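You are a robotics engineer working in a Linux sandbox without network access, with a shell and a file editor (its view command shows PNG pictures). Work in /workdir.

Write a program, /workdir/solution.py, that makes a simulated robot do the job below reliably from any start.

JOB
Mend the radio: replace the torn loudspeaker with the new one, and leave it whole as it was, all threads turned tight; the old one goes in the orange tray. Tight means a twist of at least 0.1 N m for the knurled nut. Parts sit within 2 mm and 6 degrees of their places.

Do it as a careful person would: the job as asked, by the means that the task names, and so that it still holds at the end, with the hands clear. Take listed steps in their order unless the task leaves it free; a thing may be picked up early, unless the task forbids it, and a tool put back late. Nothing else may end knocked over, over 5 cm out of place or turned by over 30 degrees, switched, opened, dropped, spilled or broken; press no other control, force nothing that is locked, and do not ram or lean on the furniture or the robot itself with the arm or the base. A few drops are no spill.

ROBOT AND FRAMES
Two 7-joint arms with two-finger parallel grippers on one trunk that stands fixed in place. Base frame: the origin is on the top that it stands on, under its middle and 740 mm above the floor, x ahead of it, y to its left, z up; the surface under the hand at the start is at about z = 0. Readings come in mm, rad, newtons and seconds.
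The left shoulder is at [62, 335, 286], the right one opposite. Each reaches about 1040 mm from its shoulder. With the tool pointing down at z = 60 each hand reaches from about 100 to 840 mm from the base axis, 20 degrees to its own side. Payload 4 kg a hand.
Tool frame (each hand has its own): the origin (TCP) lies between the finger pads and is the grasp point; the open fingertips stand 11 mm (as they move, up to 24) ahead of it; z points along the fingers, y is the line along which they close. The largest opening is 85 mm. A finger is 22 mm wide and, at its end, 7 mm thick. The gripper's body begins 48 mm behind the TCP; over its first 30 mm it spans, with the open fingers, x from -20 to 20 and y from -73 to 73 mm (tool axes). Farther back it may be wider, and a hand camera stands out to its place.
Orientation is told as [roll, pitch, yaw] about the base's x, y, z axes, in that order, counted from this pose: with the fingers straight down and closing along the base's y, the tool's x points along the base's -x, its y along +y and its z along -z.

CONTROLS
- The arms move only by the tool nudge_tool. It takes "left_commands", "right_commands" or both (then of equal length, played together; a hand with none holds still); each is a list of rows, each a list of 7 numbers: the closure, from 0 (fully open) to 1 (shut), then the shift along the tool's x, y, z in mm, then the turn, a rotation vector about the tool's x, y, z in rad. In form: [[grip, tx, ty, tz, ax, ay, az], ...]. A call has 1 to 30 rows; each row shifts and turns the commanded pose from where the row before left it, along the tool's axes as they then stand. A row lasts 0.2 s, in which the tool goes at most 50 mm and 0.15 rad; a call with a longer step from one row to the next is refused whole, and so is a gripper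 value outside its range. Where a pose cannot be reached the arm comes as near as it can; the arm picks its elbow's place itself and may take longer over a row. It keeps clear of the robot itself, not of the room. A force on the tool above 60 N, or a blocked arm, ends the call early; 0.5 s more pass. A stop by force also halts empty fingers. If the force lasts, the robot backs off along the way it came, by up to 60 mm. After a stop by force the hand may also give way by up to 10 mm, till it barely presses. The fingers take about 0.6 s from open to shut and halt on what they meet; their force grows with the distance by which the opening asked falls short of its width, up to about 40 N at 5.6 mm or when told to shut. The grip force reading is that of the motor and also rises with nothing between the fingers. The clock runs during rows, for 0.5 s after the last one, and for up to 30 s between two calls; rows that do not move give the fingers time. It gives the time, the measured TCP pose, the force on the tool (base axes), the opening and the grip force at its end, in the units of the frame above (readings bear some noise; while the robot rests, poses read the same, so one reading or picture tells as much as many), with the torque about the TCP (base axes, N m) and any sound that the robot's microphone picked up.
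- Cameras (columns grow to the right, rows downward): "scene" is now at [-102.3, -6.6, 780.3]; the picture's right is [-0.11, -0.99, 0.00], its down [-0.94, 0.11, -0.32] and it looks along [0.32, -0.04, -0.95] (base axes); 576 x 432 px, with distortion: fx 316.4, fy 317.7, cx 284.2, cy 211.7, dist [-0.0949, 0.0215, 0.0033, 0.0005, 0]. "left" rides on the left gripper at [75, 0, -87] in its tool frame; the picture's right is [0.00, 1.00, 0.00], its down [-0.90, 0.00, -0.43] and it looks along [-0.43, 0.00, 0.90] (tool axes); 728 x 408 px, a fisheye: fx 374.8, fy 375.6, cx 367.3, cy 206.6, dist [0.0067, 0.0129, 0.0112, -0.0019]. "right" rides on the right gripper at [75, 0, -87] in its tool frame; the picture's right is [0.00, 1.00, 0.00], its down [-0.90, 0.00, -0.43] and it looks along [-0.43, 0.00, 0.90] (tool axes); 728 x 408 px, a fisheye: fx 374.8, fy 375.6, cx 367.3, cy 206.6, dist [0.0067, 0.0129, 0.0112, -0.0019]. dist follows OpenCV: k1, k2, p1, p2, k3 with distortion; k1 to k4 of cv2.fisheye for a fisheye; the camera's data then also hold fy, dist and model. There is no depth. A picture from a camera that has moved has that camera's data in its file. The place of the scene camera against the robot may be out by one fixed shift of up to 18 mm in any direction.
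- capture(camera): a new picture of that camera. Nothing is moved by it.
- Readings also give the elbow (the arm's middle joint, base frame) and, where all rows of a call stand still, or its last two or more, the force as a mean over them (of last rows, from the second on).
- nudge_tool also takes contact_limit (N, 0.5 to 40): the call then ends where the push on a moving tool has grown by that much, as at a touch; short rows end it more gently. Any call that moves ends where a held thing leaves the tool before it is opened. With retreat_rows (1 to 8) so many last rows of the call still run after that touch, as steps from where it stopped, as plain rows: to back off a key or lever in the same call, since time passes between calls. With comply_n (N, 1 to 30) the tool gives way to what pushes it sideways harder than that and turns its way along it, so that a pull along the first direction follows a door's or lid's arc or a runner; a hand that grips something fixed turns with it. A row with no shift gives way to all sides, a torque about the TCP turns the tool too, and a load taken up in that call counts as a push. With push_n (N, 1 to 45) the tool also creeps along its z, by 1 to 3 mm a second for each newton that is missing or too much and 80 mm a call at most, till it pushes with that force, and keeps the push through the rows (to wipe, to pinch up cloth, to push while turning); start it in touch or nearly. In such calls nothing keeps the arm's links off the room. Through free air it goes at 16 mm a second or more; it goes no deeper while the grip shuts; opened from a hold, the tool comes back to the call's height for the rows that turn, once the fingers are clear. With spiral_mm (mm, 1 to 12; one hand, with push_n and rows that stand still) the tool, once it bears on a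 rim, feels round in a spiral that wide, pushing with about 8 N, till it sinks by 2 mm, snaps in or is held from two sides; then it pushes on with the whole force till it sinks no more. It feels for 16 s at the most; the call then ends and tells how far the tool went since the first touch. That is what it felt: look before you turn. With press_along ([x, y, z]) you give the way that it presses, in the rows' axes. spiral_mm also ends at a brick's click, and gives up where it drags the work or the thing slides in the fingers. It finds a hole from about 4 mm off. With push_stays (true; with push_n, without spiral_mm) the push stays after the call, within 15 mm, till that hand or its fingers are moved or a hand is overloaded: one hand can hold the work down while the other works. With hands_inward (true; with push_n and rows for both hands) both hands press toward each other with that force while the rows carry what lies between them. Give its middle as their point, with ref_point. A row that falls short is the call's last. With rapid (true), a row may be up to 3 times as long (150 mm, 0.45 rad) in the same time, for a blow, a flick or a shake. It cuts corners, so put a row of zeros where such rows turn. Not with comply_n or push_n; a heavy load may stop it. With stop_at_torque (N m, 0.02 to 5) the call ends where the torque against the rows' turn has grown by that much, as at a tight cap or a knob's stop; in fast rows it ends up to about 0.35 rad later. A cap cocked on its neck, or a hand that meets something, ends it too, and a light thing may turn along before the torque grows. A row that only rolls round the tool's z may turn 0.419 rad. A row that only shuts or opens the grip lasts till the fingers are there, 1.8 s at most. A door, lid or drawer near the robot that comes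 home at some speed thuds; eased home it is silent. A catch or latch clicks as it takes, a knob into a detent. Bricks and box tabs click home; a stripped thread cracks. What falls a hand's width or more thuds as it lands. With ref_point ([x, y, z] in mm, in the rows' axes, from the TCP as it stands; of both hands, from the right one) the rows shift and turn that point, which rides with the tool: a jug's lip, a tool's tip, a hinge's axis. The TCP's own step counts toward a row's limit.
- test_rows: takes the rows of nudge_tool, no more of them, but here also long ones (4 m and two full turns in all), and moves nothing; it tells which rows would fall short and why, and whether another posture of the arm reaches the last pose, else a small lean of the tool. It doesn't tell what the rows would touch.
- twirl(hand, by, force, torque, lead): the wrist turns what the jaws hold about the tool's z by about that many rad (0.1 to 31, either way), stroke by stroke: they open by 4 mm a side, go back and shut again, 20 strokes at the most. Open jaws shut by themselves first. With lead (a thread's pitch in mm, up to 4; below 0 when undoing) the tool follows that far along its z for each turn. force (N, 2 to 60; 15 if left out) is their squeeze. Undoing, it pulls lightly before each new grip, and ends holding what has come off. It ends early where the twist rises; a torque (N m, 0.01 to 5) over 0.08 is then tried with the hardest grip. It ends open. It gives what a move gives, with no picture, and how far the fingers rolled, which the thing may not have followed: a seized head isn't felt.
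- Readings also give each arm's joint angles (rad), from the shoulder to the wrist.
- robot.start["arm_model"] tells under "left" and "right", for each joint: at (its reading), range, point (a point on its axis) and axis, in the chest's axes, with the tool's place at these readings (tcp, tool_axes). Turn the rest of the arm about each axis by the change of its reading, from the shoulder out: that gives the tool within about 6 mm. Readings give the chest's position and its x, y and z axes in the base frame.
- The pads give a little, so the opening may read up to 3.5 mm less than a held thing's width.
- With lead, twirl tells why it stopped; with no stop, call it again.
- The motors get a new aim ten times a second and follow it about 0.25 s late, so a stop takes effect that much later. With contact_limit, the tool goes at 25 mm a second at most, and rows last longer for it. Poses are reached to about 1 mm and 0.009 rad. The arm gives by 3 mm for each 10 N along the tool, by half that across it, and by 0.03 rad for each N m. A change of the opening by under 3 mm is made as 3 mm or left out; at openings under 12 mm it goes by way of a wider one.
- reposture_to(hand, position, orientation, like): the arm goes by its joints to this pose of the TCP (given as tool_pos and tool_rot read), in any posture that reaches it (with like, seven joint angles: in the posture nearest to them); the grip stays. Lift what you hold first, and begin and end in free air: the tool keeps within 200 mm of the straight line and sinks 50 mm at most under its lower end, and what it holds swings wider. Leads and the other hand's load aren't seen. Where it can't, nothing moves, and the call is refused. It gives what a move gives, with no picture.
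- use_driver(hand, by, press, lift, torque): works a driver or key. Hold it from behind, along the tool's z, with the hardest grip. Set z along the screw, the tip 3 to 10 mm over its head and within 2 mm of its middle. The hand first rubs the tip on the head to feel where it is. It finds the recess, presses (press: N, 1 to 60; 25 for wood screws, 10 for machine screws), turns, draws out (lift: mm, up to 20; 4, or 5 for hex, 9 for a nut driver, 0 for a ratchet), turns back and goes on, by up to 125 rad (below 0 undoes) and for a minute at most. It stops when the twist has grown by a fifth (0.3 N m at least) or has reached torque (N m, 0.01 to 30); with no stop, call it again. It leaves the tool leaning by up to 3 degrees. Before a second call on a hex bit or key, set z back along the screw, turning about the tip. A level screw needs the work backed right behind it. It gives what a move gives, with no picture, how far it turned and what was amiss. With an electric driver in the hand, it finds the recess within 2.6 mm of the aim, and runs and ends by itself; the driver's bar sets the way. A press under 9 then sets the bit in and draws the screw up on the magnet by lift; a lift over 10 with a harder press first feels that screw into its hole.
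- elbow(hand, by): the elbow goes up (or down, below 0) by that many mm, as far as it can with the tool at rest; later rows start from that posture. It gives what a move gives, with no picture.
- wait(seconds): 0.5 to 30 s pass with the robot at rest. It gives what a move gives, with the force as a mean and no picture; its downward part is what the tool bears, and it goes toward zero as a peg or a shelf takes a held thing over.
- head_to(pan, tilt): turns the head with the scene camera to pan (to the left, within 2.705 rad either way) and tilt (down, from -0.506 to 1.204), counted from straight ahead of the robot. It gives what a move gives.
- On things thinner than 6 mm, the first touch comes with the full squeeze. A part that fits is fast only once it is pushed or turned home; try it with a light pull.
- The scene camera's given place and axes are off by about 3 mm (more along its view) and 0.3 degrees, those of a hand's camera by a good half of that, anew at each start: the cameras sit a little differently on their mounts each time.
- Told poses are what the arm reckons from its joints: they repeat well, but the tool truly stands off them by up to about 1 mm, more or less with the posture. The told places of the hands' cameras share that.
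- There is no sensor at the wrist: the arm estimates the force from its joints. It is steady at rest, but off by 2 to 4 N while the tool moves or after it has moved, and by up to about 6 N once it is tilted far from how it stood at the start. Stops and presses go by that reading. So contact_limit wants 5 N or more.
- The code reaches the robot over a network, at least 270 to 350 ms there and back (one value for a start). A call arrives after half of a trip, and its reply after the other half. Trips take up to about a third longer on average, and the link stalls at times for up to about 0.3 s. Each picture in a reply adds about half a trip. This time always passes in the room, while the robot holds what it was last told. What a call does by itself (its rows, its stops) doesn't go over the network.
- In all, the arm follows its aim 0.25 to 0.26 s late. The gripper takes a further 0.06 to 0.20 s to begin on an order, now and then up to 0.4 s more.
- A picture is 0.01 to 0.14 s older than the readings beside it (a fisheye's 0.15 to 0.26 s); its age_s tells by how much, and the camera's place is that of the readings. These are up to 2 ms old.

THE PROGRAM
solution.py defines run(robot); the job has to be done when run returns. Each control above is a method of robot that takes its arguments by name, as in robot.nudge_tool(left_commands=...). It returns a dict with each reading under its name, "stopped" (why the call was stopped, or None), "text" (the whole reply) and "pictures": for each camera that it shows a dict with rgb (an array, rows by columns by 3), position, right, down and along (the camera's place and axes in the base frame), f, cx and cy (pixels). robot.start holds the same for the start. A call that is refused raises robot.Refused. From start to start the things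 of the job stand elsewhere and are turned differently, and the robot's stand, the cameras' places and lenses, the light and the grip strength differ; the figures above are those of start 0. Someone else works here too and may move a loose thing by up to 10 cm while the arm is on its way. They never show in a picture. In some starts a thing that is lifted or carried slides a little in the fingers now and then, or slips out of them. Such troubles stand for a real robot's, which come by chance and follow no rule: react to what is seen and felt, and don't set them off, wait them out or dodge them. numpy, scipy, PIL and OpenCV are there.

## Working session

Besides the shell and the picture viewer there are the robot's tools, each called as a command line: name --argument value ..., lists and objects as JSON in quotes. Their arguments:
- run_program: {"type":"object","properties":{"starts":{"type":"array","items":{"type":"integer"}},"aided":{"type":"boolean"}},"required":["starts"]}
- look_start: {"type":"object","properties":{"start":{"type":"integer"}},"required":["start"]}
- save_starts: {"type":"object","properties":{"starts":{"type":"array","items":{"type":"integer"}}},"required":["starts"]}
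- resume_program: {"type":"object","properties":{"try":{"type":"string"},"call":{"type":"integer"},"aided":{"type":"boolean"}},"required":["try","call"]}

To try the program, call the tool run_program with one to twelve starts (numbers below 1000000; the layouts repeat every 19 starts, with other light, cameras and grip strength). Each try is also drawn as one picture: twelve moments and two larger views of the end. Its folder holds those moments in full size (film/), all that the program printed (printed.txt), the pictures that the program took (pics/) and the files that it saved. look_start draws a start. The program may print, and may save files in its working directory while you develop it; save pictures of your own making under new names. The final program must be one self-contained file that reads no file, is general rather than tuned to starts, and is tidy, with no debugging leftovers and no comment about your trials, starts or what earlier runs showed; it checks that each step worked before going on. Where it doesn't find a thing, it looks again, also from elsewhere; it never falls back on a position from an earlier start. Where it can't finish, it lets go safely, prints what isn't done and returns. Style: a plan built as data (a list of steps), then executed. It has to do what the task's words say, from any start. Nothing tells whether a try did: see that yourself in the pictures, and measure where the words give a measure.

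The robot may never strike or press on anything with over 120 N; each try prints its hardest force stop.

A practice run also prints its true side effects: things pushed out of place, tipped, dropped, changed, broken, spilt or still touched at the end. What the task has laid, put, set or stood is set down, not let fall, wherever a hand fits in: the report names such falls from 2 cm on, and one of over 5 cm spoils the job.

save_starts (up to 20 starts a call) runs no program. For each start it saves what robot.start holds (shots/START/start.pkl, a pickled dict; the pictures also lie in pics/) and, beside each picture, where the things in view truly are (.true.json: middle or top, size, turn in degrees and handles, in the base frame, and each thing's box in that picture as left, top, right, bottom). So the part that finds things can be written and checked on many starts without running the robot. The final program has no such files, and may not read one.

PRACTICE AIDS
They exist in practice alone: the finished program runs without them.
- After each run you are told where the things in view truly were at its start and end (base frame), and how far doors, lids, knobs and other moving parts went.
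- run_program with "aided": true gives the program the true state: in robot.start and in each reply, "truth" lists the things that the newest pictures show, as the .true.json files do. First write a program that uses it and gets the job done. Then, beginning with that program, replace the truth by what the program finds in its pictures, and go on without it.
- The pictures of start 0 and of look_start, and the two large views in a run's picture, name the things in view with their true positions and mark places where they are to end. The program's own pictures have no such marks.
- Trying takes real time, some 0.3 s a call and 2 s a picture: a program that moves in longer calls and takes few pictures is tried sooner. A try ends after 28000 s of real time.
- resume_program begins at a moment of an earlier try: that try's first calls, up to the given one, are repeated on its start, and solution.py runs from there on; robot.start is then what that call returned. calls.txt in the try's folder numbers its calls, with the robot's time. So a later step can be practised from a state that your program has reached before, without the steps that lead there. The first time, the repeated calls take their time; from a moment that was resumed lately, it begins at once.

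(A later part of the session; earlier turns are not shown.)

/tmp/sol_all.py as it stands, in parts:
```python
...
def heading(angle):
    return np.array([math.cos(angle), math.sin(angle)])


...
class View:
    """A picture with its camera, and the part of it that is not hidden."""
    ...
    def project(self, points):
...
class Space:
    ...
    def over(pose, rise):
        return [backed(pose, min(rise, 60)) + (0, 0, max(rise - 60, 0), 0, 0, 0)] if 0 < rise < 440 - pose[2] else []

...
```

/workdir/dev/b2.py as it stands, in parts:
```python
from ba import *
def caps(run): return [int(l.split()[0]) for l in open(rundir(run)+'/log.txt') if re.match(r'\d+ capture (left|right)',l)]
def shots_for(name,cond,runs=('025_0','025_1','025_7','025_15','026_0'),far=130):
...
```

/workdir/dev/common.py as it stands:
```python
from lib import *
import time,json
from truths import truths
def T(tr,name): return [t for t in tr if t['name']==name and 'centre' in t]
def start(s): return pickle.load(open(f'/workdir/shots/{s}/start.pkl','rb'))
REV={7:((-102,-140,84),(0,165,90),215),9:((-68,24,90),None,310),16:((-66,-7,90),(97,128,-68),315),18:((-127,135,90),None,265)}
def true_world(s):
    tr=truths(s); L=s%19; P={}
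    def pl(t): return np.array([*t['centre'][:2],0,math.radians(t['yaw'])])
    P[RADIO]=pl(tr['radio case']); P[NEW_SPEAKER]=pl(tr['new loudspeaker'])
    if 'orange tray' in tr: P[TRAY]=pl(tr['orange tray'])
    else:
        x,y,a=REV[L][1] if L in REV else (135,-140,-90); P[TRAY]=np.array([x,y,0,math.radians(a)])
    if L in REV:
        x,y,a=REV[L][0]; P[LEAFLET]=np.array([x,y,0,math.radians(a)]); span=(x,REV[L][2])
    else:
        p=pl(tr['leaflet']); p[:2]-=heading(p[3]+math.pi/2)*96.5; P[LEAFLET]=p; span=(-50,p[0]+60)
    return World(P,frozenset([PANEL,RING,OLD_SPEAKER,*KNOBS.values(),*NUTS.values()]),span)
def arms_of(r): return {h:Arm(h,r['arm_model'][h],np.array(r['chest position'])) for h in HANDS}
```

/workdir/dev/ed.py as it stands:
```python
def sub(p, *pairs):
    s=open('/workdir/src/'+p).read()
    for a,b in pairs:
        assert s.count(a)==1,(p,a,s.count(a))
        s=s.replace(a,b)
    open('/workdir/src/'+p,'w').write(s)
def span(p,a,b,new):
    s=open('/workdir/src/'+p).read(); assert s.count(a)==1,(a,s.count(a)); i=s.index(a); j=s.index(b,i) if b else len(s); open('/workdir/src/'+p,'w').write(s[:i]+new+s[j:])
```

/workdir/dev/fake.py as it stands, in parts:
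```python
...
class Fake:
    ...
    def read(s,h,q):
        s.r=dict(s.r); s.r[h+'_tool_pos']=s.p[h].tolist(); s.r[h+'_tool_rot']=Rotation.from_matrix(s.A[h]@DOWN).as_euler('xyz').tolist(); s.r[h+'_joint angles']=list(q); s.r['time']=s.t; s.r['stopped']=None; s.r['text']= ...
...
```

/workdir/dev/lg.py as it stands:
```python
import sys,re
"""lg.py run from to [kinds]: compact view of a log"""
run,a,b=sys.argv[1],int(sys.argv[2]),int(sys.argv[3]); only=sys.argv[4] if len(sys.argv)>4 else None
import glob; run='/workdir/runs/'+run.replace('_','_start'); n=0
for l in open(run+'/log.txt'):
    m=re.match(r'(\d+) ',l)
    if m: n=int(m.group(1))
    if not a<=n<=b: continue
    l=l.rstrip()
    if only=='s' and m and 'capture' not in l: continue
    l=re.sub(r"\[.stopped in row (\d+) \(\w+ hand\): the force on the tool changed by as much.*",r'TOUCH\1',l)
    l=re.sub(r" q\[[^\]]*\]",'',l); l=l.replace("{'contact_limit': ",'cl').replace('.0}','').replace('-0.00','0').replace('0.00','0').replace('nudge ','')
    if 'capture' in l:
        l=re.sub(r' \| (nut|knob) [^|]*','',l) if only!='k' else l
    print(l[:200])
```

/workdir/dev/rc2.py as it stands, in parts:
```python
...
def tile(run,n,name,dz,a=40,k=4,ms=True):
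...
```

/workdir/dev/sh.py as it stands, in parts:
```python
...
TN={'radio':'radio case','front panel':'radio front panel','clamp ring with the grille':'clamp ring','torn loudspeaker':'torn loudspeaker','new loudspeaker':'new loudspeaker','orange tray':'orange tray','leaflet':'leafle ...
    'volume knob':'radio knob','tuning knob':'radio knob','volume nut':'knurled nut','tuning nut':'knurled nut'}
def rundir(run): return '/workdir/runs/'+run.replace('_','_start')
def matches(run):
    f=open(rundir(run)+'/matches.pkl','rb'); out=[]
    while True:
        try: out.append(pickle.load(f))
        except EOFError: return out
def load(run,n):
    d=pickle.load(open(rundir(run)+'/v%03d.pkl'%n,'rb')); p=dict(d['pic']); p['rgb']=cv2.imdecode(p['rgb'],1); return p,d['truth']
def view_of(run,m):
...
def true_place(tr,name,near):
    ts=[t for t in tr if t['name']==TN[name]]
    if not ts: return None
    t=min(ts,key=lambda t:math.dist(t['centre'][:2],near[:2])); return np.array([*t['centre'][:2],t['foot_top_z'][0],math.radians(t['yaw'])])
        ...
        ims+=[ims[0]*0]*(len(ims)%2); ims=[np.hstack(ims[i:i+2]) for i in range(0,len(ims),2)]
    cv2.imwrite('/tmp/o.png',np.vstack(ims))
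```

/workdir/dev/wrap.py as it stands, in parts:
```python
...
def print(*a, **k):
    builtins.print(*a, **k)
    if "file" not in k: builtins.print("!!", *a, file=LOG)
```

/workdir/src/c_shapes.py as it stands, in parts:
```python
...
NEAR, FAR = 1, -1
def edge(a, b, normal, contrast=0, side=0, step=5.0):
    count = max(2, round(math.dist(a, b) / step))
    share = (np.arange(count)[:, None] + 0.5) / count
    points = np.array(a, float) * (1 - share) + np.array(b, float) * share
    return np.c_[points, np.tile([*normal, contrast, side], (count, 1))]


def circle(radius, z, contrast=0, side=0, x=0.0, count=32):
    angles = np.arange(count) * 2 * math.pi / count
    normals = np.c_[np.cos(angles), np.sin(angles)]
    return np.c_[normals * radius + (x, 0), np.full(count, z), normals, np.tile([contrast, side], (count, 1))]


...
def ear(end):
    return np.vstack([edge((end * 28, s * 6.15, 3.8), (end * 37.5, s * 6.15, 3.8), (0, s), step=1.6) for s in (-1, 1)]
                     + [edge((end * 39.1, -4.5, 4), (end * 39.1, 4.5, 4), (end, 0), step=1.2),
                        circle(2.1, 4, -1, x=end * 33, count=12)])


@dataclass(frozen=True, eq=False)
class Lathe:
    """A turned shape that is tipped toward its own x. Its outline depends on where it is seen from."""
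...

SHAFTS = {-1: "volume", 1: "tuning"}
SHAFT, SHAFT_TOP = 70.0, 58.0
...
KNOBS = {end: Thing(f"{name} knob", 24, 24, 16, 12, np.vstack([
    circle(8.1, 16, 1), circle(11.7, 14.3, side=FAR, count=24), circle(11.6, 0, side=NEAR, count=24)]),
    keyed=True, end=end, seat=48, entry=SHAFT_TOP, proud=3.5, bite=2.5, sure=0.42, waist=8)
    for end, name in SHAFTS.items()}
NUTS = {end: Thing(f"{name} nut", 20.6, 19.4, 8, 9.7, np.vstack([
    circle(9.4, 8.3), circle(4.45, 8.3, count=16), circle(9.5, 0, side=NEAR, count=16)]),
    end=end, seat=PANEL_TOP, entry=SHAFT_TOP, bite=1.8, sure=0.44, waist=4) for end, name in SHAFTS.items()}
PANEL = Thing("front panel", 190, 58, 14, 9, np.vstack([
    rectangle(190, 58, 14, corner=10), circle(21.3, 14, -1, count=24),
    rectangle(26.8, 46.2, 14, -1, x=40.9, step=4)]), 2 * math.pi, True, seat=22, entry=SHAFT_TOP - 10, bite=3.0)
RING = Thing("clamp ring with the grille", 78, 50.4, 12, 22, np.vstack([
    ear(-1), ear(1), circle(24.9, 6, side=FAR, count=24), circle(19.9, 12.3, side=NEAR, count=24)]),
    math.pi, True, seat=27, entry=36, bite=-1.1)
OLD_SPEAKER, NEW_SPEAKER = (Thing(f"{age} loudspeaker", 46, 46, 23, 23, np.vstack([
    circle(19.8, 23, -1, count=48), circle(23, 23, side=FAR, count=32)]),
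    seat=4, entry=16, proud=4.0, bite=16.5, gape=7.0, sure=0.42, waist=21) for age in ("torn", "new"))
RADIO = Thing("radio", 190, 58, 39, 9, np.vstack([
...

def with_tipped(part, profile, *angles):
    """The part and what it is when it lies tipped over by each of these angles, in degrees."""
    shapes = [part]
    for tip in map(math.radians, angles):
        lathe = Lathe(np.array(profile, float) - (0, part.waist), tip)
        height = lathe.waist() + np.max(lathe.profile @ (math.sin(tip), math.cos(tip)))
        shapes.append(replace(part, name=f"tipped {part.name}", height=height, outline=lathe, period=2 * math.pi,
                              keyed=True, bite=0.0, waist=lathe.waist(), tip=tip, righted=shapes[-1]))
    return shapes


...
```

```bash
cd /workdir/dev && python3 lg.py 031_3 166 179 | grep -v "see " | cut -c1-190; echo; python3 lg.py 031_9 210 224 | grep -v "see \(radio\|orange\|.*knob\|.*nut\)" | cut -c1-190
```

```text
166 t588 r 5r  [127.1 165.5 240.6 0 0 -1.57] F[-0.9 -0.2 -0.8] Mz0.03 w30.1
167 t591 repos r 0r  [359.6 -320.4 420.4 0 0 -2.62] F[0.7 1.2 -1.5] Mz0.04 w30.1
168 t596 l 17r  [217.5 -270.5 165.5 0 -0.01 1.57] F[-0.6 0.3 1.3] Mz-0.10 w70.0
169 capture left case 220,33 z0 y-79 | loudspeaker 218,275 z0 y-76 | ring 220,34 z27 y-80 | grille 220,33 z28 y-79 | panel 127,165 z0 y-90| knob 158,14 z0 y75| knob 248,-136 z0 y105 | loudsp
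170 t601 l 8r  [220.0 34.1 87.8 0 0.01 1.76] F[-0.1 0.4 0.5] Mz-0.02 w62.6
171 capture left case 220,33 z0 y-79 | loudspeaker 218,275 z0 y-76 | ring 220,34 z27 y-80 | grille 220,33 z28 y-79 | panel 127,165 z0 y-90| knob 158,14 z0 y75| knob 248,-136 z0 y105 | tray 1
172 t605 l 12r cl6 [220.0 32.7 46.7 0 0 1.76] F[0.1 0.9 1.1] Mz-0.07 w62.6
173 t606 l 1r  [220.1 32.7 46.9 0 0 1.76] F[0.1 0.9 1.2] Mz-0.05 w50.4
174 t610 l 11r cl16 [220.2 32.9 91.1 0 0 1.76] F[-0.5 0.6 0.0] Mz-0.25 w50.4
175 t613 l 14r  [218.0 -210.9 58.5 0 -0.01 1.83] F[-0.5 0.1 -0.1] Mz-0.18 w48.6
176 capture left case 220,33 z0 y-79 | loudspeaker 218,275 z0 y-76 | ring 253,-105 z0 y-102 TILT164 | grille 218,-210 z37 y-75 | panel 127,165 z0 y-90| knob 158,14 z0 y75| knob 248,-137 z0 y
177 t622 l 15r cl6 [218.1 -211.6 21.9 -0.01 0 1.83] F[-0.4 0.8 1.4] Mz0.05 w48.6 TOUCH13
178 t623 l 1r  [218.1 -211.6 21.8 -0.01 0 1.83] F[-0.6 0.6 0.9] Mz0.06 w60.5
179 t624 l 2r  [217.7 -210.9 62.5 -0.01 0 1.83] F[0.6 0.5 0.2] Mz-0.07 w60.9
== 12 lay the torn loudspeaker in the tray (after call 179, t 624)

210 t724 r 5r  [233.6 165.1 60.0 0 0 -1.57] F[-0.3 0.3 0.8] Mz-0.07 w62.4
211 capture right case 215,-2 z0 y90 | loudspeaker 215,-2 z4 y169 | ring 233,165 z0 y90 | grille 234,166 z1 y89 | panel 143,-149 z0 y105| nut 247,-209 z0 y150| loudspeaker 118,191 z4 y45 | t
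    see clamp ring with the grille r9 guess [233.3 165.5 0.0 1.57] -> [232.5 164.7 0.0 1.57] (89.9) score 0.72 seen 1.00
212 t732 r 14r cl6 [232.7 165.0 18.3 0 0 -1.57] F[0.3 -0.6 4.8] Mz0.16 w62.4
213 t734 r 4r {'push_n': 4 [232.4 165.9 20.9 0 0 -1.57] F[-0.6 1.0 4.1] Mz-0.02 w50.6
214 t735 r 1r  [232.4 165.9 20.9 0 0 -1.57] F[-0.7 0.9 4.3] Mz-0.02 w50.6
215 t738 r 9r cl16 [232.6 164.9 57.1 0 0 -1.57] F[-1.0 0.6 0.6] Mz-0.04 w50.6
216 t742 r 11r  [215.2 -2.1 92.4 -0.01 0 -1.56] F[-0.8 1.4 0.7] Mz0.11 w48.6
217 capture right case 215,-2 z0 y90 | loudspeaker 215,-2 z4 y169 | ring 201,70 z17 y98 TILT20 | grille 215,-2 z69 y88 TILT2 | panel 143,-149 z0 y105| knob 249,-149 z0 y60| knob 127,75 z0 y9
    see clamp ring with the grille r6 guess [215.2 -3.3 71.5 1.58] -> [221.2 0.9 71.5 1.61] (92.5) score 0.25 seen 0.92
!! While trying to put back the clamp ring with the grille: the clamp ring with the grille has shifted in the fingers.
218 t746 r 11r  [232.4 166.2 61.2 0.01 0.01 -1.56] F[-0.7 0.9 0.9] Mz0.16 w48.6
219 capture right case 215,-2 z0 y90 | loudspeaker 215,-2 z4 y169 | ring 201,70 z17 y98 TILT20 | grille 233,166 z39 y88 TILT2 | panel 143,-149 z0 y105| nut 247,-209 z0 y150| loudspeaker 118,
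220 t754 r 16r cl6 [233.4 166.7 22.5 0 0 -1.57] F[-0.5 0.2 2.2] Mz0.10 w48.6 TOUCH14
221 t756 r 1r  [233.4 166.7 22.4 0 0 -1.57] F[-0.3 0.4 1.5] Mz0.11 w60.5
222 t757 r 2r  [233.8 166.6 63.1 0 0 -1.57] F[-0.4 -0.6 -0.8] Mz-0.04 w60.5
223 t759 r 6r  [256.9 55.2 240.0 0 0 -1.57] F[0.1 1.0 0.0] Mz0.05 w30.4
224 t762 repos r 0r  [359.7 -320.1 419.5 0 0 -2.62] F[0.4 1.3 0.1] Mz0.08 w30.4
```

```bash
cd /workdir/dev && cat hs.py; ls ../runs | grep -E "^0(2[5-9]|3)" | tr '\n' ' '; grep -h "!!" ../runs/02[6-9]*/log.txt -H | grep -v "all done" | sed 's|../runs/||; s|/log.txt:!!||; s|While trying to||' | cut -c1-150
```

```text
"""held sightings: measured less meant, in the camera's frame (forward, sideways), and truth"""
from sh import *
for run in sys.argv[1:]:
    for m in matches(run):
        if m[4]==6.0:
            v,tr=view_of(run,m); fw=-v.axes[:2,1]/np.linalg.norm(v.axes[:2,1]); sd=np.array([fw[1],-fw[0]]); d=m[8]-m[3]; t=true_place(tr,m[1],m[3]); th=THINGS[m[1]]
            r=v.fit(th.outline,m[8],th.period>0,True); e=r.place-m[3]; tilt=min([(math.dist(x['centre'][:2],m[3][:2]),x['tilt']) for x in tr if x['name']==TN[m[1]]],default=(0,-1))[1]
            print(f"{run}:{m[0]} {m[1][:12]:12s} fw {d[:2]@-fw:+.1f} sd {d[:2]@sd:+.1f} yaw {math.degrees(d[3]):+.1f} sc {m[9]:.2f} seen {m[10]:.2f} | free z: fw {e[:2]@-fw:+.1f} z {e[2]:+.1f} sc {r.score:.2f} | true z {(t-m[3])[2] if t is not None else 99:+.1f} tilt {tilt}")
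025_start0 025_start1 025_start15 025_start7 026_start0 027_start0 027_start1 027_start15 027_start7 028_start1 028_start10 028_start11 028_start12 028_start15 028_start2 028_start3 028_start4 028_start5 028_start6 028_start8 028_start9 029_start13 029_start14 029_start16 029_start17 029_start18 029_start19 029_start20 029_start21 029_start22 029_start23 029_start24 029_start25 030_start12 030_start14 030_start21 031_start1 031_start2 031_start3 031_start4 031_start5 031_start6 031_start8 031_start9 026_start0 Traceback (most recent call last):
027_start0  set the volume nut on its shaft: the radio is not to be seen where it was.
027_start1  set the radio where both hands can work on it: the radio is not to be seen where it was.
027_start1  set the radio where both hands can work on it: the radio is not to be seen where it was.
027_start1  set the radio where both hands can work on it: the radio is not to be seen where it was.
027_start1  set the radio where both hands can work on it: the radio is not to be seen where it was.
027_start1 FAILED at 2 set the radio where both hands can work on it call 30
027_start15  set the tuning nut on its shaft: the tuning nut is not to be seen where it was.
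027_start15  set the tuning nut on its shaft: no hand can carry the tuning nut from where it is.
027_start15  set the tuning nut on its shaft: no hand can carry the tuning nut from where it is.
027_start15  set the tuning nut on its shaft: no hand can carry the tuning nut from where it is.
027_start15 FAILED at 18 set the tuning nut on its shaft call 319
027_start7  set the volume nut on its shaft: the radio is not to be seen where it was.
028_start1  seat the new loudspeaker: the new loudspeaker has shifted in the fingers.
028_start1  put back the front panel: the front panel has shifted in the fingers.
028_start12  seat the new loudspeaker: the new loudspeaker slipped out of the fingers.
028_start12  seat the new loudspeaker: the new loudspeaker is nowhere to be seen.
028_start12  seat the new loudspeaker: the new loudspeaker is nowhere to be seen.
028_start12  seat the new loudspeaker: the new loudspeaker is nowhere to be seen.
028_start12 FAILED at 13 seat the new loudspeaker call 307
028_start4  turn the tuning nut tight: the fingers have lost the tuning nut.
028_start5  put back the front panel: the front panel does not go into its seat.
028_start5  set the volume nut on its shaft: the volume nut slipped out of the fingers.
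028_start5  set the volume nut on its shaft: the left hand did not get where it was sent.
028_start5  put the radio back in its place: the radio does not come free.
029_start14  lay the torn loudspeaker in the tray: the fingers missed the torn loudspeaker.
029_start14  lay the torn loudspeaker in the tray: the fingers missed the torn loudspeaker.
029_start14  lay the torn loudspeaker in the tray: the fingers missed the torn loudspeaker.
029_start14  lay the torn loudspeaker in the tray: the fingers missed the torn loudspeaker.
029_start14 FAILED at 12 lay the torn loudspeaker in the tray call 183
029_start18  press on the volume knob: no hand can carry the volume knob from where it is.
029_start20  seat the new loudspeaker: the new loudspeaker has shifted in the fingers.
029_start21  seat the new loudspeaker: no hand can carry the new loudspeaker from where it is.
029_start21  seat the new loudspeaker: no hand can carry the new loudspeaker from where it is.
029_start21  seat the new loudspeaker: no hand can carry the new loudspeaker from where it is.
029_start21  seat the new loudspeaker: no hand can carry the new loudspeaker from where it is.
029_start21 FAILED at 13 seat the new loudspeaker call 185
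029_start22  set the tuning nut on its shaft: no hand can carry the tuning nut from where it is.
029_start23  set the tuning nut on its shaft: the tuning nut does not go into its seat.
```

```bash
cd /workdir/dev && cat > slide.py <<'E'
"""how far held things sat off the hold, by the truth, and the touch heights at set-down"""
from sh import *
import re,glob
for d in sorted(glob.glob('/workdir/runs/02[89]_*')+glob.glob('/workdir/runs/03*')):
    run=d.split('/')[-1].replace('_start','_'); out=[]
    if not os.path.exists(d+'/matches.pkl'): continue
    for m in matches(run):
        if m[4]==6.0:
            tr=pickle.load(open(d+'/v%03d.pkl'%m[0],'rb'))['truth']; t=true_place(tr,m[1],m[3])
            if t is None: continue
            tilt=min((math.dist(x['centre'][:2],m[3][:2]),x['tilt']) for x in tr if x['name']==TN[m[1]])[1]
            e=t-m[3]
            if abs(e[2])>2.4 or math.hypot(*e[:2])>3.5 or tilt>2.5: out.append(f"{m[0]}:{m[1].split()[1]} dz{e[2]:+.1f} dxy{math.hypot(*e[:2]):.1f} t{tilt:.0f}")
    if out: print(run,'; '.join(out))
E
python3 slide.py
```

```text
028_1 214:panel dz-5.5 dxy1.6 t0
028_5 200:panel dz-3.7 dxy1.0 t0; 207:panel dz-3.7 dxy0.8 t0; 214:panel dz-4.2 dxy1.7 t0
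029_23 190:ring dz+2.7 dxy1.1 t0
031_9 217:ring dz-54.5 dxy74.6 t20
```

```bash
cd /workdir/dev && cat > touch.py <<'E'
import re,glob,collections,numpy as np
D=collections.defaultdict(list)
for f in sorted(glob.glob('/workdir/runs/02[89]_*/log.txt')+glob.glob('/workdir/runs/03*/log.txt')):
    run=f.split('/')[-2].replace('_start','_'); step=None
    for l in open(f):
        if l.startswith('=='): step=int(l.split()[1])
        m=re.match(r"(\d+) t\d+ nudge \w \d+r \{'contact_limit': 6.0\} \[(\S+) (\S+) (\S+) (\S+) (\S+) .* w(\S+) q.*stopped in row",l)
        if m and float(m[7])>5 and abs(float(m[5]))+abs(float(m[6]))<0.06: D[step,round(float(m[7])/4)].append((float(m[4]),run,m[1]))
for k,v in sorted(D.items()):
    z=np.median([a[0] for a in v])
    if len(v)>8: print(k[0],k[1]*4,len(v),f"{z:.1f}",' '.join(f"{r}:{n}{a-z:+.1f}" for a,r,n in v if abs(a-z)>2.2))
E
python3 touch.py
```

```text
2 56 19 28.9 031_9:26+3.9
2 60 9 28.6 
6 24 34 26.8 
7 24 34 26.8 
8 20 35 25.9 
9 20 33 25.9 
10 56 31 23.2 028_9:135+4.5 028_9:136+4.4 028_9:139+4.4 028_9:140+4.4 029_21:146+10.9 029_21:147+11.0 029_21:150+22.4 029_21:151+22.6 029_21:154+22.3 029_21:155+21.0 029_21:156+20.9 031_5:150+6.1 031_5:151+6.0
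10 60 15 23.1 028_1:137+2.4 028_1:138+2.7 030_12:160+3.5 030_12:161+3.6 031_3:162+2.8 031_3:163+3.0
11 52 34 21.0 
12 44 13 44.7 
12 48 18 44.2 
12 52 9 42.3 
13 44 24 44.2 028_1:172-3.6 029_20:171-3.3
13 48 9 44.4 031_4:206-5.2
14 52 27 48.0 029_23:193-2.5
15 56 24 45.0 028_5:203+3.0 028_5:204+3.0 028_5:210+3.0 028_5:211+3.0 028_5:217+2.9 028_5:218+3.0 028_5:221-18.9 028_5:222-19.1
15 60 15 44.5 028_1:216-17.0 028_1:217-17.2 028_1:220-17.2 028_1:221-17.0 031_6:251-22.4
16 20 26 67.7 
17 12 31 68.1 028_10:263+3.8 028_15:252+7.4 029_16:248+5.7 030_12:273+5.2 030_21:269+5.4
18 20 27 67.8 028_9:269-2.7 029_23:284-43.6
19 12 27 68.0 028_9:302+5.7
20 24 28 75.5 028_2:328+7.4 029_16:313+7.0
21 24 28 75.7 028_2:344+9.5 031_6:412-50.1
22 56 12 28.8 
```

```bash
cd /workdir/runs && grep -h -o "\[['\"][a-z][^]]*\]$" 02[89]*/log.txt 03*/log.txt | sed -E 's/[0-9]+(\.[0-9]+)?/N/g; s/(left|right)/H/g' | cut -c1-170 | sort | uniq -c | sort -rn | head -20; grep -B7 "slipped out" 028_start5/log.txt 028_start12/log.txt -h | grep -v "see \|capture" | sed -E 's/ q\[[^]]*\]//' | cut -c1-220
```

```text
    397 ["stopped in row N (H hand): the force on the tool changed by as much as was asked; the commanded pose now lies on the row's line, as far along as t"]
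    342 ["stopped in row N (H hand): the force on the tool changed by as much as was asked; the commanded pose now lies on the row's line, as far along as "]
     70 ['heard: pop']
     52 ['heard: snap']
     49 ["stopped in row N (H hand): the force on the tool changed by as much as was asked; the commanded pose now lies on the row's line, as far along as th"]
      2 ['stopped in row N (H hand): the held thing H the tool; the commanded pose is now the measured one']
      1 ['heard: thud']
      1 ['H hand out of reach, approached as far as the arm can: row N']
242 t762 repos r 0r  [359.5 -320.2 419.4 -0.01 0.00 -2.62] F[-1.6 0.8 -0.5] Mz0.07 w30.1 
243 t768 nudge l 23r  [23.5 -195.5 65.9 0.00 0.00 -0.53] F[-0.6 0.3 1.7] Mz-0.01 w30.4 
245 t772 nudge l 12r {'contact_limit': 6.0} [24.2 -194.7 26.1 -0.01 -0.00 -0.53] F[-1.0 -1.4 1.3] Mz-0.05 w30.4 
246 t773 nudge l 1r  [24.3 -194.6 26.0 -0.01 -0.00 -0.53] F[-1.0 -1.4 1.3] Mz-0.05 w20.3 
247 t776 nudge l 10r {'contact_limit': 16.0} [24.4 -194.5 66.3 -0.01 -0.00 -0.53] F[-1.1 -0.1 0.8] Mz0.06 w0.0 ['stopped in row 10 (left hand): the held thing left the tool; the commanded pose is now the measured one']
!! While trying to set the volume nut on its shaft: the volume nut slipped out of the fingers.
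--
176 t630 nudge l 3r  [248.3 -164.3 79.2 0.00 -0.01 1.57] F[1.6 0.2 -0.4] Mz0.34 w58.5 
178 t634 nudge l 11r {'contact_limit': 6.0} [250.0 -166.4 40.5 -0.00 0.00 1.57] F[0.3 -1.5 1.2] Mz0.15 w58.5 
179 t636 nudge l 1r  [250.2 -166.8 41.1 -0.00 0.00 1.57] F[0.3 -1.5 1.4] Mz0.14 w45.9 
180 t639 nudge l 10r {'contact_limit': 16.0} [250.2 -166.3 79.8 -0.00 0.00 1.57] F[0.6 -0.3 -1.7] Mz-0.07 w45.9 
181 t640 nudge l 12r  [246.8 -144.2 84.9 -0.00 0.01 1.57] F[1.3 -1.0 -0.4] Mz-0.01 w0.0 ['stopped in row 2 (left hand): the held thing left the tool; the commanded pose is now the measured one']
!! While trying to seat the new loudspeaker: the new loudspeaker slipped out of the fingers.
```

```bash
cd /workdir/dev && cat crop.py; cat > best.py <<'E'
"""best.py run:name ... : the two closest views of the thing after the last DROP/slip, cropped"""
from sh import *
import glob
rows=[]
for a in sys.argv[1:]:
    run,name,first=a.split(':'); c=[]
    for f in sorted(glob.glob(rundir(run)+'/v*.pkl')):
        n=int(f[-7:-4])
        if n<int(first): continue
        p,tr=load(run,n); ts=[t for t in tr if name in t['name']]
        if not ts or p['model']!='fisheye': continue
        t=max(ts,key=lambda t:t['tilt']); v=View(p,np.zeros(3)); ctr=np.array(t['centre'],float); u=v.project(ctr[None])[0]
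        if 60<u[0]<668 and 40<u[1]<270: c.append((np.linalg.norm(ctr-v.origin),n,v,u,t))
    c.sort(key=lambda x:x[0]); ims=[]
    for d,n,v,u,t in (c*3)[:3]:
        h=int((115 if 'panel' in name else 60)*375/d); im=cv2.getRectSubPix(v.rgb.astype(np.uint8),(2*h,int(1.5*h)),(float(u[0]),float(u[1]))).astype(np.float32)
        im=np.clip(im*235/np.percentile(im,99),0,255).astype(np.uint8); im=cv2.resize(im,(440,330),interpolation=cv2.INTER_CUBIC)[:,:,::-1].copy()
        cv2.putText(im,f"{run}:{n} tilt{t['tilt']:.0f} z{t['centre'][2]:.0f}",(4,16),0,0.55,(0,255,255),1); ims.append(im)
    rows.append(np.hstack(ims))
cv2.imwrite('/tmp/o.png',np.vstack(rows))
E
python3 best.py 031_3:ring:176 031_9:ring:217 031_5:ring:200 031_8:torn:175
```

```text
"""crop.py run name n...: crops round a thing's true place"""
from sh import *
run,name=sys.argv[1:3]; tiles=[]
for n in sys.argv[3:]:
    p,tr=load(run,int(n)); v=View(p,np.zeros(3)); ts=[t for t in tr if name in t['name']]; t=max(ts,key=lambda t:t['tilt']); print(n,t)
    c=np.array(t['centre']); u=v.project(c); r=int(max(t['size'])*0.9/v.grain(c)); im=cv2.getRectSubPix(v.rgb,(2*r,2*r),tuple(map(float,u)))
    tiles.append(cv2.resize(np.clip((im/np.percentile(im,99))**0.7*255,0,255).astype(np.uint8),(360,360),interpolation=cv2.INTER_CUBIC))
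k=min(4,len(tiles)); tiles+=[tiles[0]*0]*(-len(tiles)%k)
cv2.imwrite('/tmp/o.png',np.vstack([np.hstack(tiles[i:i+k]) for i in range(0,len(tiles),k)])[:,:,::-1])
```

View /tmp/o.png

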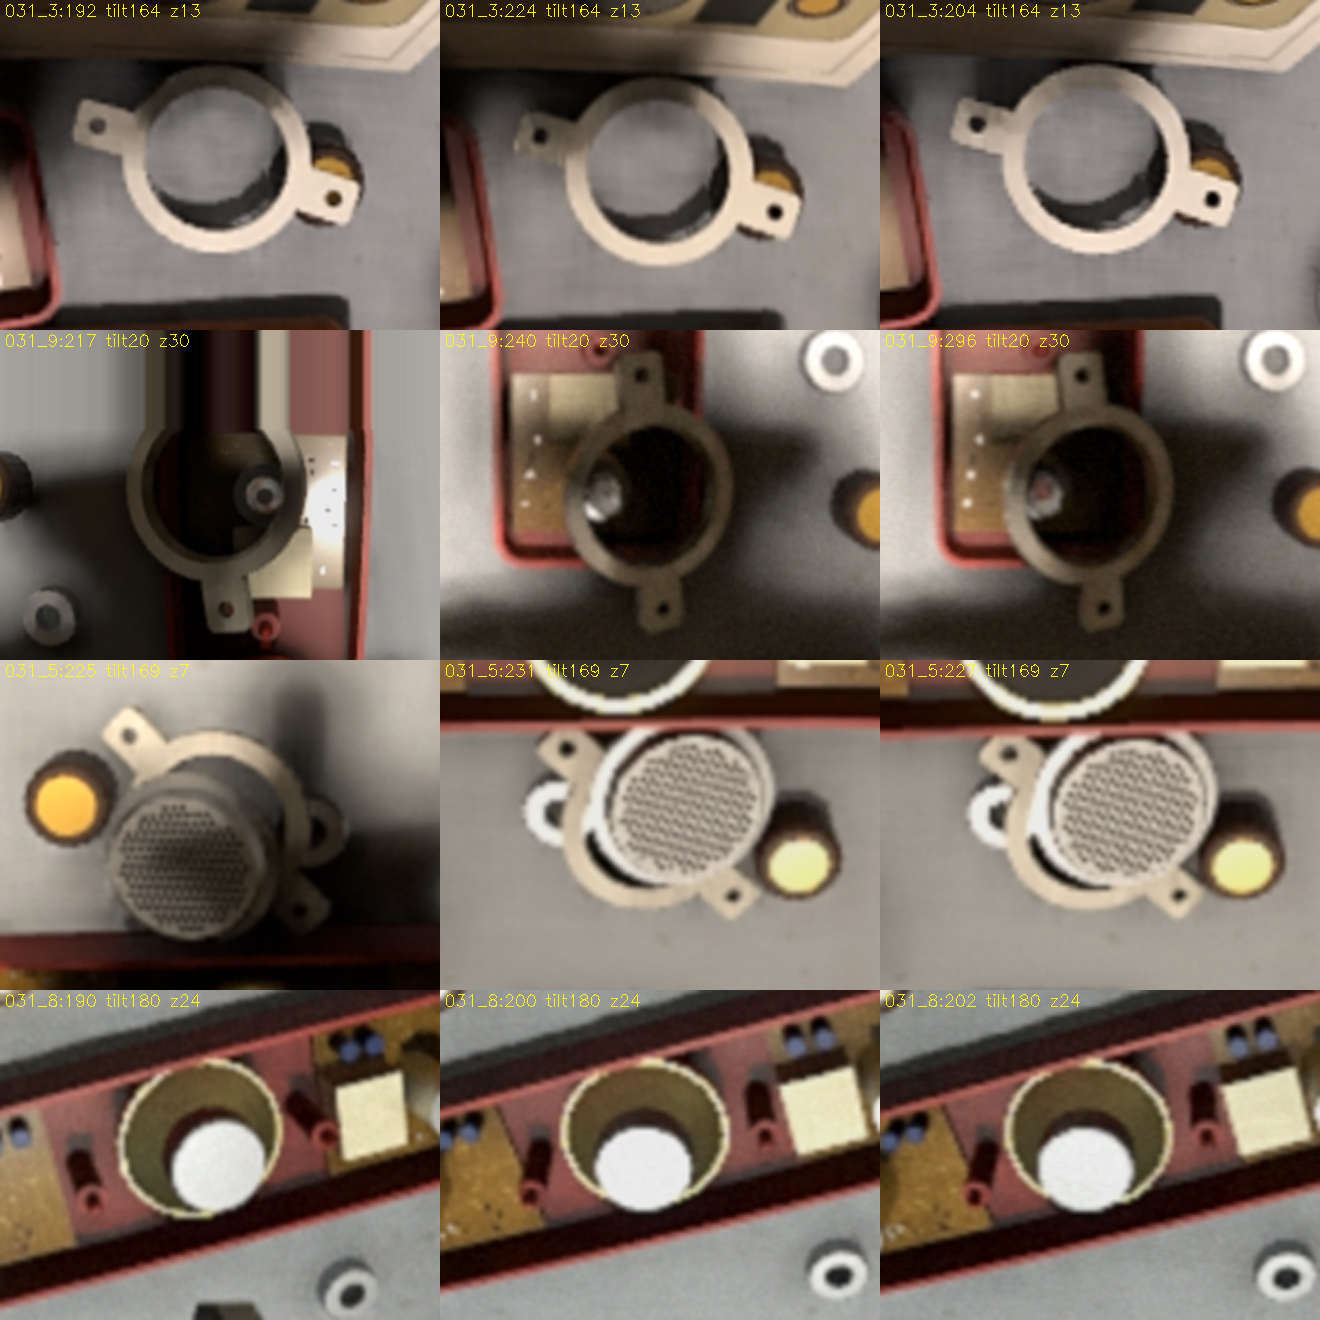

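```bash
cd /workdir/dev && python3 - <<'E'
from sh import *
import glob
tiles=[]
for run,first in (('031_9',223),('031_3',180)):
    c=[]
    for f in sorted(glob.glob(rundir(run)+'/v*.pkl')):
        n=int(f[-7:-4])
        if n<first: continue
        p,tr=load(run,n); ts=[t for t in tr if 'grille' in t['name']]
        if not ts: continue
        t=ts[0]; v=View(p,np.zeros(3)); ctr=np.array(t['centre'],float); u=v.project(ctr[None])[0]; r=ctr-v.origin
        if 50<u[0]<678 and 30<u[1]<260: c.append((math.degrees(math.atan2(math.hypot(*r[:2]),-r[2])),np.linalg.norm(r),n,v,u,t))
    print(run,c[0][5]); c.sort(key=lambda x:-x[0])
    for a,d,n,v,u,t in [c[0],c[1],min(c,key=lambda x:x[1])]:
        h=int(36*375/d); im=cv2.getRectSubPix(v.rgb.astype(np.uint8),(2*h,int(1.6*h)),(float(u[0]),float(u[1]))).astype(np.float32)
        im=cv2.resize((np.clip(im/np.percentile(im,99),0,1)**0.7*255).astype(np.uint8),(400,320),interpolation=cv2.INTER_CUBIC)[:,:,::-1].copy()
        cv2.putText(im,f"{run}:{n} ang{a:.0f} d{d:.0f}",(4,16),0,0.55,(0,0,255),1); tiles.append(im)
print([t for t in load('031_9',240)[1] if 'ring' in t['name']]); print([t for t in load('031_9',211)[1] if 'ring' in t['name']])
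cv2.imwrite('/tmp/o.png',np.vstack([np.hstack(tiles[:3]),np.hstack(tiles[3:])]))
E
```

```text
031_9 {'name': 'speaker grille', 'centre': [234.0, 166.0, 6.0], 'size': [49.0, 49.0, 11.0], 'yaw': 88.0, 'tilt': 0, 'foot_top_z': [0.0, 11.0]}
031_3 {'name': 'speaker grille', 'centre': [218.0, -211.0, 6.0], 'size': [49.0, 49.0, 11.0], 'yaw': -75.0, 'tilt': 0, 'foot_top_z': [0.0, 11.0]}
[{'name': 'clamp ring', 'centre': [201.0, 70.0, 30.0], 'size': [78.0, 50.0, 4.0], 'yaw': 98.0, 'tilt': 20, 'foot_top_z': [17.0, 42.0]}]
[{'name': 'clamp ring', 'centre': [233.0, 165.0, 2.0], 'size': [78.0, 50.0, 4.0], 'yaw': 90.0, 'tilt': 0, 'foot_top_z': [0.0, 4.0]}]
```

View /tmp/o.png

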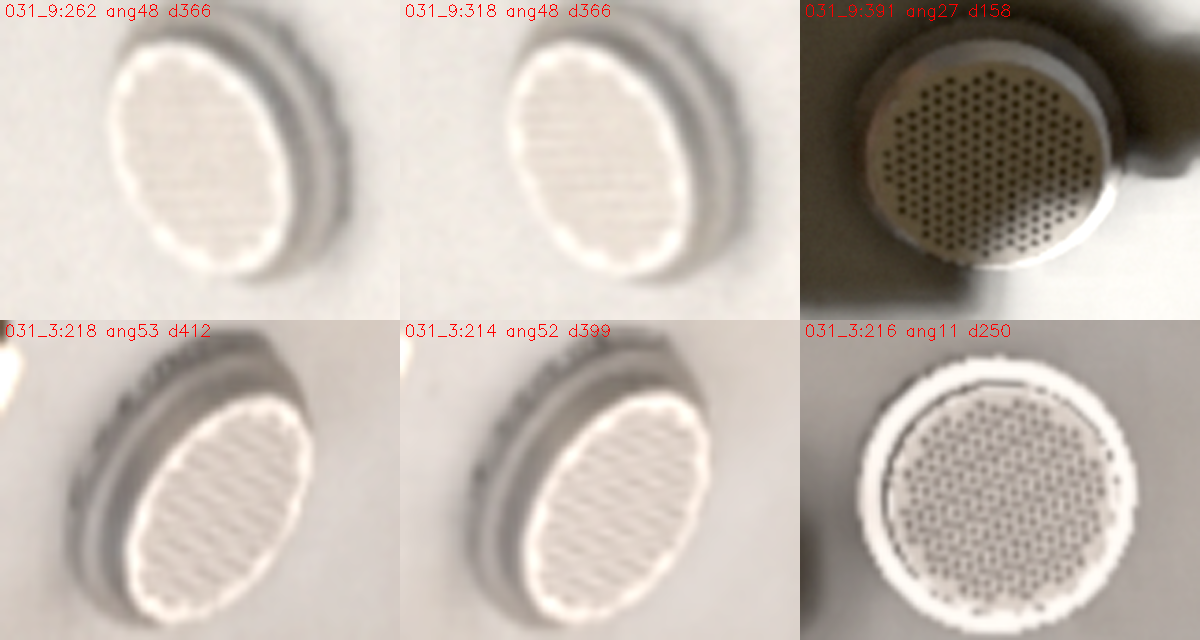

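```bash
cd /workdir && rm -rf bak2 && cp -r src bak2 && cd dev && python3 - <<'E'
from ed import *
span('c_shapes.py','@dataclass(frozen=True, eq=False)\nclass Lathe:','SHAFTS = {-1','''def in_sight(rows, eye):
    """Which of the edges show from that point."""
    return rows[:, 6] * (np.sum((eye - rows[:, :3])[:, :2] * rows[:, 3:5], 1) - 15) >= 0


def unit(vectors):
    return vectors / (np.linalg.norm(vectors, axis=1)[:, None] + 1e-9)


class Lathe:
    """A turned form, given by rows of [radius, height above its waist] from the bottom up."""

    def __init__(self, *profile):
        self.profile = np.array(profile, float)
        self.rims = np.vstack([circle(radius, z, count=round(8 + radius)) for radius, z in profile])
        self.hull = self.rims[:, :3]

    def edges(self, waist, frame, eye):
        eye = (eye - waist) @ frame
        lines = [np.c_[self.hull, -self.rims[:, 4], self.rims[:, 3], 0 * self.rims[:, 2]]]
        for (r0, z0), (r1, z1) in zip(self.profile, self.profile[1:]):
            cosine = (r0 + (r1 - r0) * (eye[2] - z0) / max(z1 - z0, 1e-6)) / math.hypot(*eye[:2])
            for way in (-1, 1) if abs(cosine) < 1 and z1 > z0 + 3 else ():
                out = heading(math.atan2(eye[1], eye[0]) + way * math.acos(cosine))
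                a, b = np.r_[out * r0, z0], np.r_[out * r1, z1]
                points = edge(a, b, (0, 0), step=2.0)[:, :3]
                lines.append(np.c_[points, np.tile(b - a, (len(points), 1))])
        points, tangents = np.hsplit(np.vstack(lines), 2)
        rays = unit(eye - points)
        x, y, z = np.moveaxis(points + np.geomspace(1, 40, 12)[:, None, None] * rays, -1, 0)
        shown = np.all(np.hypot(x, y) > np.interp(z, *self.profile.T[::-1], left=0, right=0) - 0.2, 0)
        normals = unit((np.cross(rays, tangents)[shown] @ frame.T)[:, :2])
        return np.c_[points[shown] @ frame.T + waist, normals, np.zeros((len(normals), 2))]


class Plate:
    """A flat form, given by an outline and the height of its waist in that."""

    def __init__(self, outline, waist):
        self.rows = outline - (0, 0, waist, 0, 0, 0, 0)
        self.hull = np.vstack([self.rows[:, :3], self.rows[:, :3] * (1, 1, 0) - (0, 0, waist)])

    def edges(self, waist, frame, eye):
        rows = self.rows[in_sight(self.rows, (eye - waist) @ frame)]
        return np.c_[rows[:, :3] @ frame.T + waist, unit(rows[:, 3:5] @ frame[:2, :2].T), rows[:, 5:]]


@dataclass(frozen=True, eq=False)
class Thing:
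    name: str
    length: float
    width: float          # what the fingers close on
    height: float
    corner: float         # radius of its corners, seen from above
    outline: object       # rows of edges; None if it does not stand upright
    period: float = 0.0   # the turn after which it looks the same; 0 if it is round
    keyed: bool = False   # whether it has to go back turned as it was
    end: int = 0          # the shaft that it belongs on
    seat: float = 0.0     # height of its underside in the radio
    entry: float = 0.0    # height of its underside where it may first touch on its way in
    proud: float = 2.0    # how far above its seat it may come to a stop and still be in
    bite: float = 0.0     # height of the fingertips above its underside in a grip
    gape: float = 12.0    # by how much the fingers open wider to take or leave it
    play: float = 5.0     # by how much the fingers may be closer than its width and still hold it
    sure: float = 0.55    # the least score of a sighting that is believed wherever it lies
    tint: tuple = ()      # the range of its colour's warmth against the table's, if it is told by that
    waist: float = 0.0    # height of the point about which it is turned
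    form: object = None   # a lathe, if it is turned
    frame: object = None  # its axes, if it does not stand upright
    upright: object = None   # what it is when it stands, if it does not
    righted: object = None   # what it is once it has been turned up by one stage, if it rests tipped over

    @property
    def kind(self):
        return self.upright or self

    @property
    def askew(self):
        return bool(self.upright and not self.righted)

    @property
    def tip(self):
        return math.acos(np.clip(self.frame[2, 2], -1, 1)) if self.upright else 0.0


''')
sub('c_shapes.py',
("sure=0.42, waist=8)\n","sure=0.42, waist=8,\n    form=Lathe((3, -8), (11.8, -8), (11.7, 6.3), (8.1, 8)))\n"),
("sure=0.44, waist=4) for end, name in SHAFTS.items()}","sure=0.44, waist=4,\n    form=Lathe((4.4, -4), (9.6, -4), (9.6, 4), (4.4, 4))) for end, name in SHAFTS.items()}"),
("2 * math.pi, True, seat=22, entry=SHAFT_TOP - 10, bite=3.0)","\n    2 * math.pi, True, seat=22, entry=SHAFT_TOP - 10, bite=3.0, waist=7)"),
("    math.pi, True, seat=27, entry=36, bite=-1.1)\n","""    math.pi, True, seat=27, entry=36, bite=-1.1, play=0.9, waist=2)
BARE_RING = replace(RING, name="clamp ring", height=4, play=5.0, sure=0.48, outline=np.vstack([
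    ear(-1), ear(1), *[circle(radius, z, side=side)[np.arange(32) % 16 > 1] for radius, z, side in (
        (25.1, 4, FAR), (25.1, 0, NEAR), (20.1, 4, NEAR), (20.1, 0, FAR))]]))
GRILLE = Thing("grille", 40, 40, 11, 20, np.vstack([circle(19.9, 11.3, count=48), circle(24.4, 5)]),
               seat=28, entry=36, proud=1.8, bite=6.0, sure=0.42, waist=7,
               form=Lathe((19.5, -7), (19.5, -4), (24.4, -4), (24.4, -2), (19.9, -2), (19.9, 4.3)))
"""),
("sure=0.42, waist=21) for age","sure=0.42, waist=21,\n    form=Lathe((13, -21), (13.5, -11.5), (23, -3.7), (23, 2), (19.8, 2))) for age"),
)
s=open('/workdir/src/c_shapes.py').read().replace("step=4)]), \n","step=4)]),\n"); open('/workdir/src/c_shapes.py','w').write(s)
span('c_shapes.py','def with_tipped(',None,'''def form_of(thing):
    return thing.form or Plate(thing.kind.outline, thing.kind.waist)


def tilted(part, frame, **traits):
    """The part as it lies with these axes."""
    heights = form_of(part).hull @ frame[2]
    return replace(part, outline=None, height=np.ptp(heights), waist=-heights.min(), period=2 * math.pi,
                   keyed=True, frame=frame, upright=part, **traits)


def leant(pitch, roll=0.0):
    return Rotation.from_rotvec([roll, pitch, 0], degrees=True).as_matrix()


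def rests_of(thing):
    """The thing upright, and as it may rest when it has tipped over."""
    shapes = [thing]
    for tip in RESTING_TIPS.get(thing, ()):
        shapes.append(tilted(thing, leant(tip), bite=0.0, righted=shapes[-1]))
    return shapes


def slants_of(part):
    """A choice of the ways in which the part may lie propped up on something."""
    if part.form:
        return [tilted(part, leant(tip)) for tip in (22, 44, 75, 115, 150)]
    pitches = (-21, -14, -7, 0, 7, 14, 21) if part is PANEL else (0, 15, 30)
    return [tilted(part, leant(pitch, roll)) for pitch in pitches for roll in (-20, 0, 20) if pitch or roll]


RESTING_TIPS = {**dict.fromkeys(KNOBS.values(), (90, 180)), **dict.fromkeys(NUTS.values(), (90,)),
                **dict.fromkeys((OLD_SPEAKER, NEW_SPEAKER), (60, 90, 180))}
''')
E
sed -n 120,160p ../src/c_shapes.py
```

```text
        return bool(self.upright and not self.righted)

    @property
    def tip(self):
        return math.acos(np.clip(self.frame[2, 2], -1, 1)) if self.upright else 0.0


SHAFTS = {-1: "volume", 1: "tuning"}
SHAFT, SHAFT_TOP = 70.0, 58.0
THREAD_TOP, THREAD_PITCH = 42.0, 1.0
CASE_TOP, PANEL_TOP, KNOB_TOP = 22.0, 36.0, 64.0
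TRAY_FLOOR = 4.0
LEAFLET_LEAN = 157.0

KNOBS = {end: Thing(f"{name} knob", 24, 24, 16, 12, np.vstack([
    circle(8.1, 16, 1), circle(11.7, 14.3, side=FAR, count=24), circle(11.6, 0, side=NEAR, count=24)]),
    keyed=True, end=end, seat=48, entry=SHAFT_TOP, proud=3.5, bite=2.5, sure=0.42, waist=8,
    form=Lathe((3, -8), (11.8, -8), (11.7, 6.3), (8.1, 8)))
    for end, name in SHAFTS.items()}
NUTS = {end: Thing(f"{name} nut", 20.6, 19.4, 8, 9.7, np.vstack([
    circle(9.4, 8.3), circle(4.45, 8.3, count=16), circle(9.5, 0, side=NEAR, count=16)]),
    end=end, seat=PANEL_TOP, entry=SHAFT_TOP, bite=1.8, sure=0.44, waist=4,
    form=Lathe((4.4, -4), (9.6, -4), (9.6, 4), (4.4, 4))) for end, name in SHAFTS.items()}
PANEL = Thing("front panel", 190, 58, 14, 9, np.vstack([
    rectangle(190, 58, 14, corner=10), circle(21.3, 14, -1, count=24),
    rectangle(26.8, 46.2, 14, -1, x=40.9, step=4)]),
    2 * math.pi, True, seat=22, entry=SHAFT_TOP - 10, bite=3.0, waist=7)
RING = Thing("clamp ring with the grille", 78, 50.4, 12, 22, np.vstack([
    ear(-1), ear(1), circle(24.9, 6, side=FAR, count=24), circle(19.9, 12.3, side=NEAR, count=24)]),
    math.pi, True, seat=27, entry=36, bite=-1.1, play=0.9, waist=2)
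BARE_RING = replace(RING, name="clamp ring", height=4, play=5.0, sure=0.48, outline=np.vstack([
    ear(-1), ear(1), *[circle(radius, z, side=side)[np.arange(32) % 16 > 1] for radius, z, side in (
        (25.1, 4, FAR), (25.1, 0, NEAR), (20.1, 4, NEAR), (20.1, 0, FAR))]]))
GRILLE = Thing("grille", 40, 40, 11, 20, np.vstack([circle(19.9, 11.3, count=48), circle(24.4, 5)]),
               seat=28, entry=36, proud=1.8, bite=6.0, sure=0.42, waist=7,
               form=Lathe((19.5, -7), (19.5, -4), (24.4, -4), (24.4, -2), (19.9, -2), (19.9, 4.3)))
OLD_SPEAKER, NEW_SPEAKER = (Thing(f"{age} loudspeaker", 46, 46, 23, 23, np.vstack([
    circle(19.8, 23, -1, count=48), circle(23, 23, side=FAR, count=32)]),
    seat=4, entry=16, proud=4.0, bite=16.5, gape=7.0, sure=0.42, waist=21,
    form=Lathe((13, -21), (13.5, -11.5), (23, -3.7), (23, 2), (19.8, 2))) for age in ("torn", "new"))
RADIO = Thing("radio", 190, 58, 39, 9, np.vstack([
```

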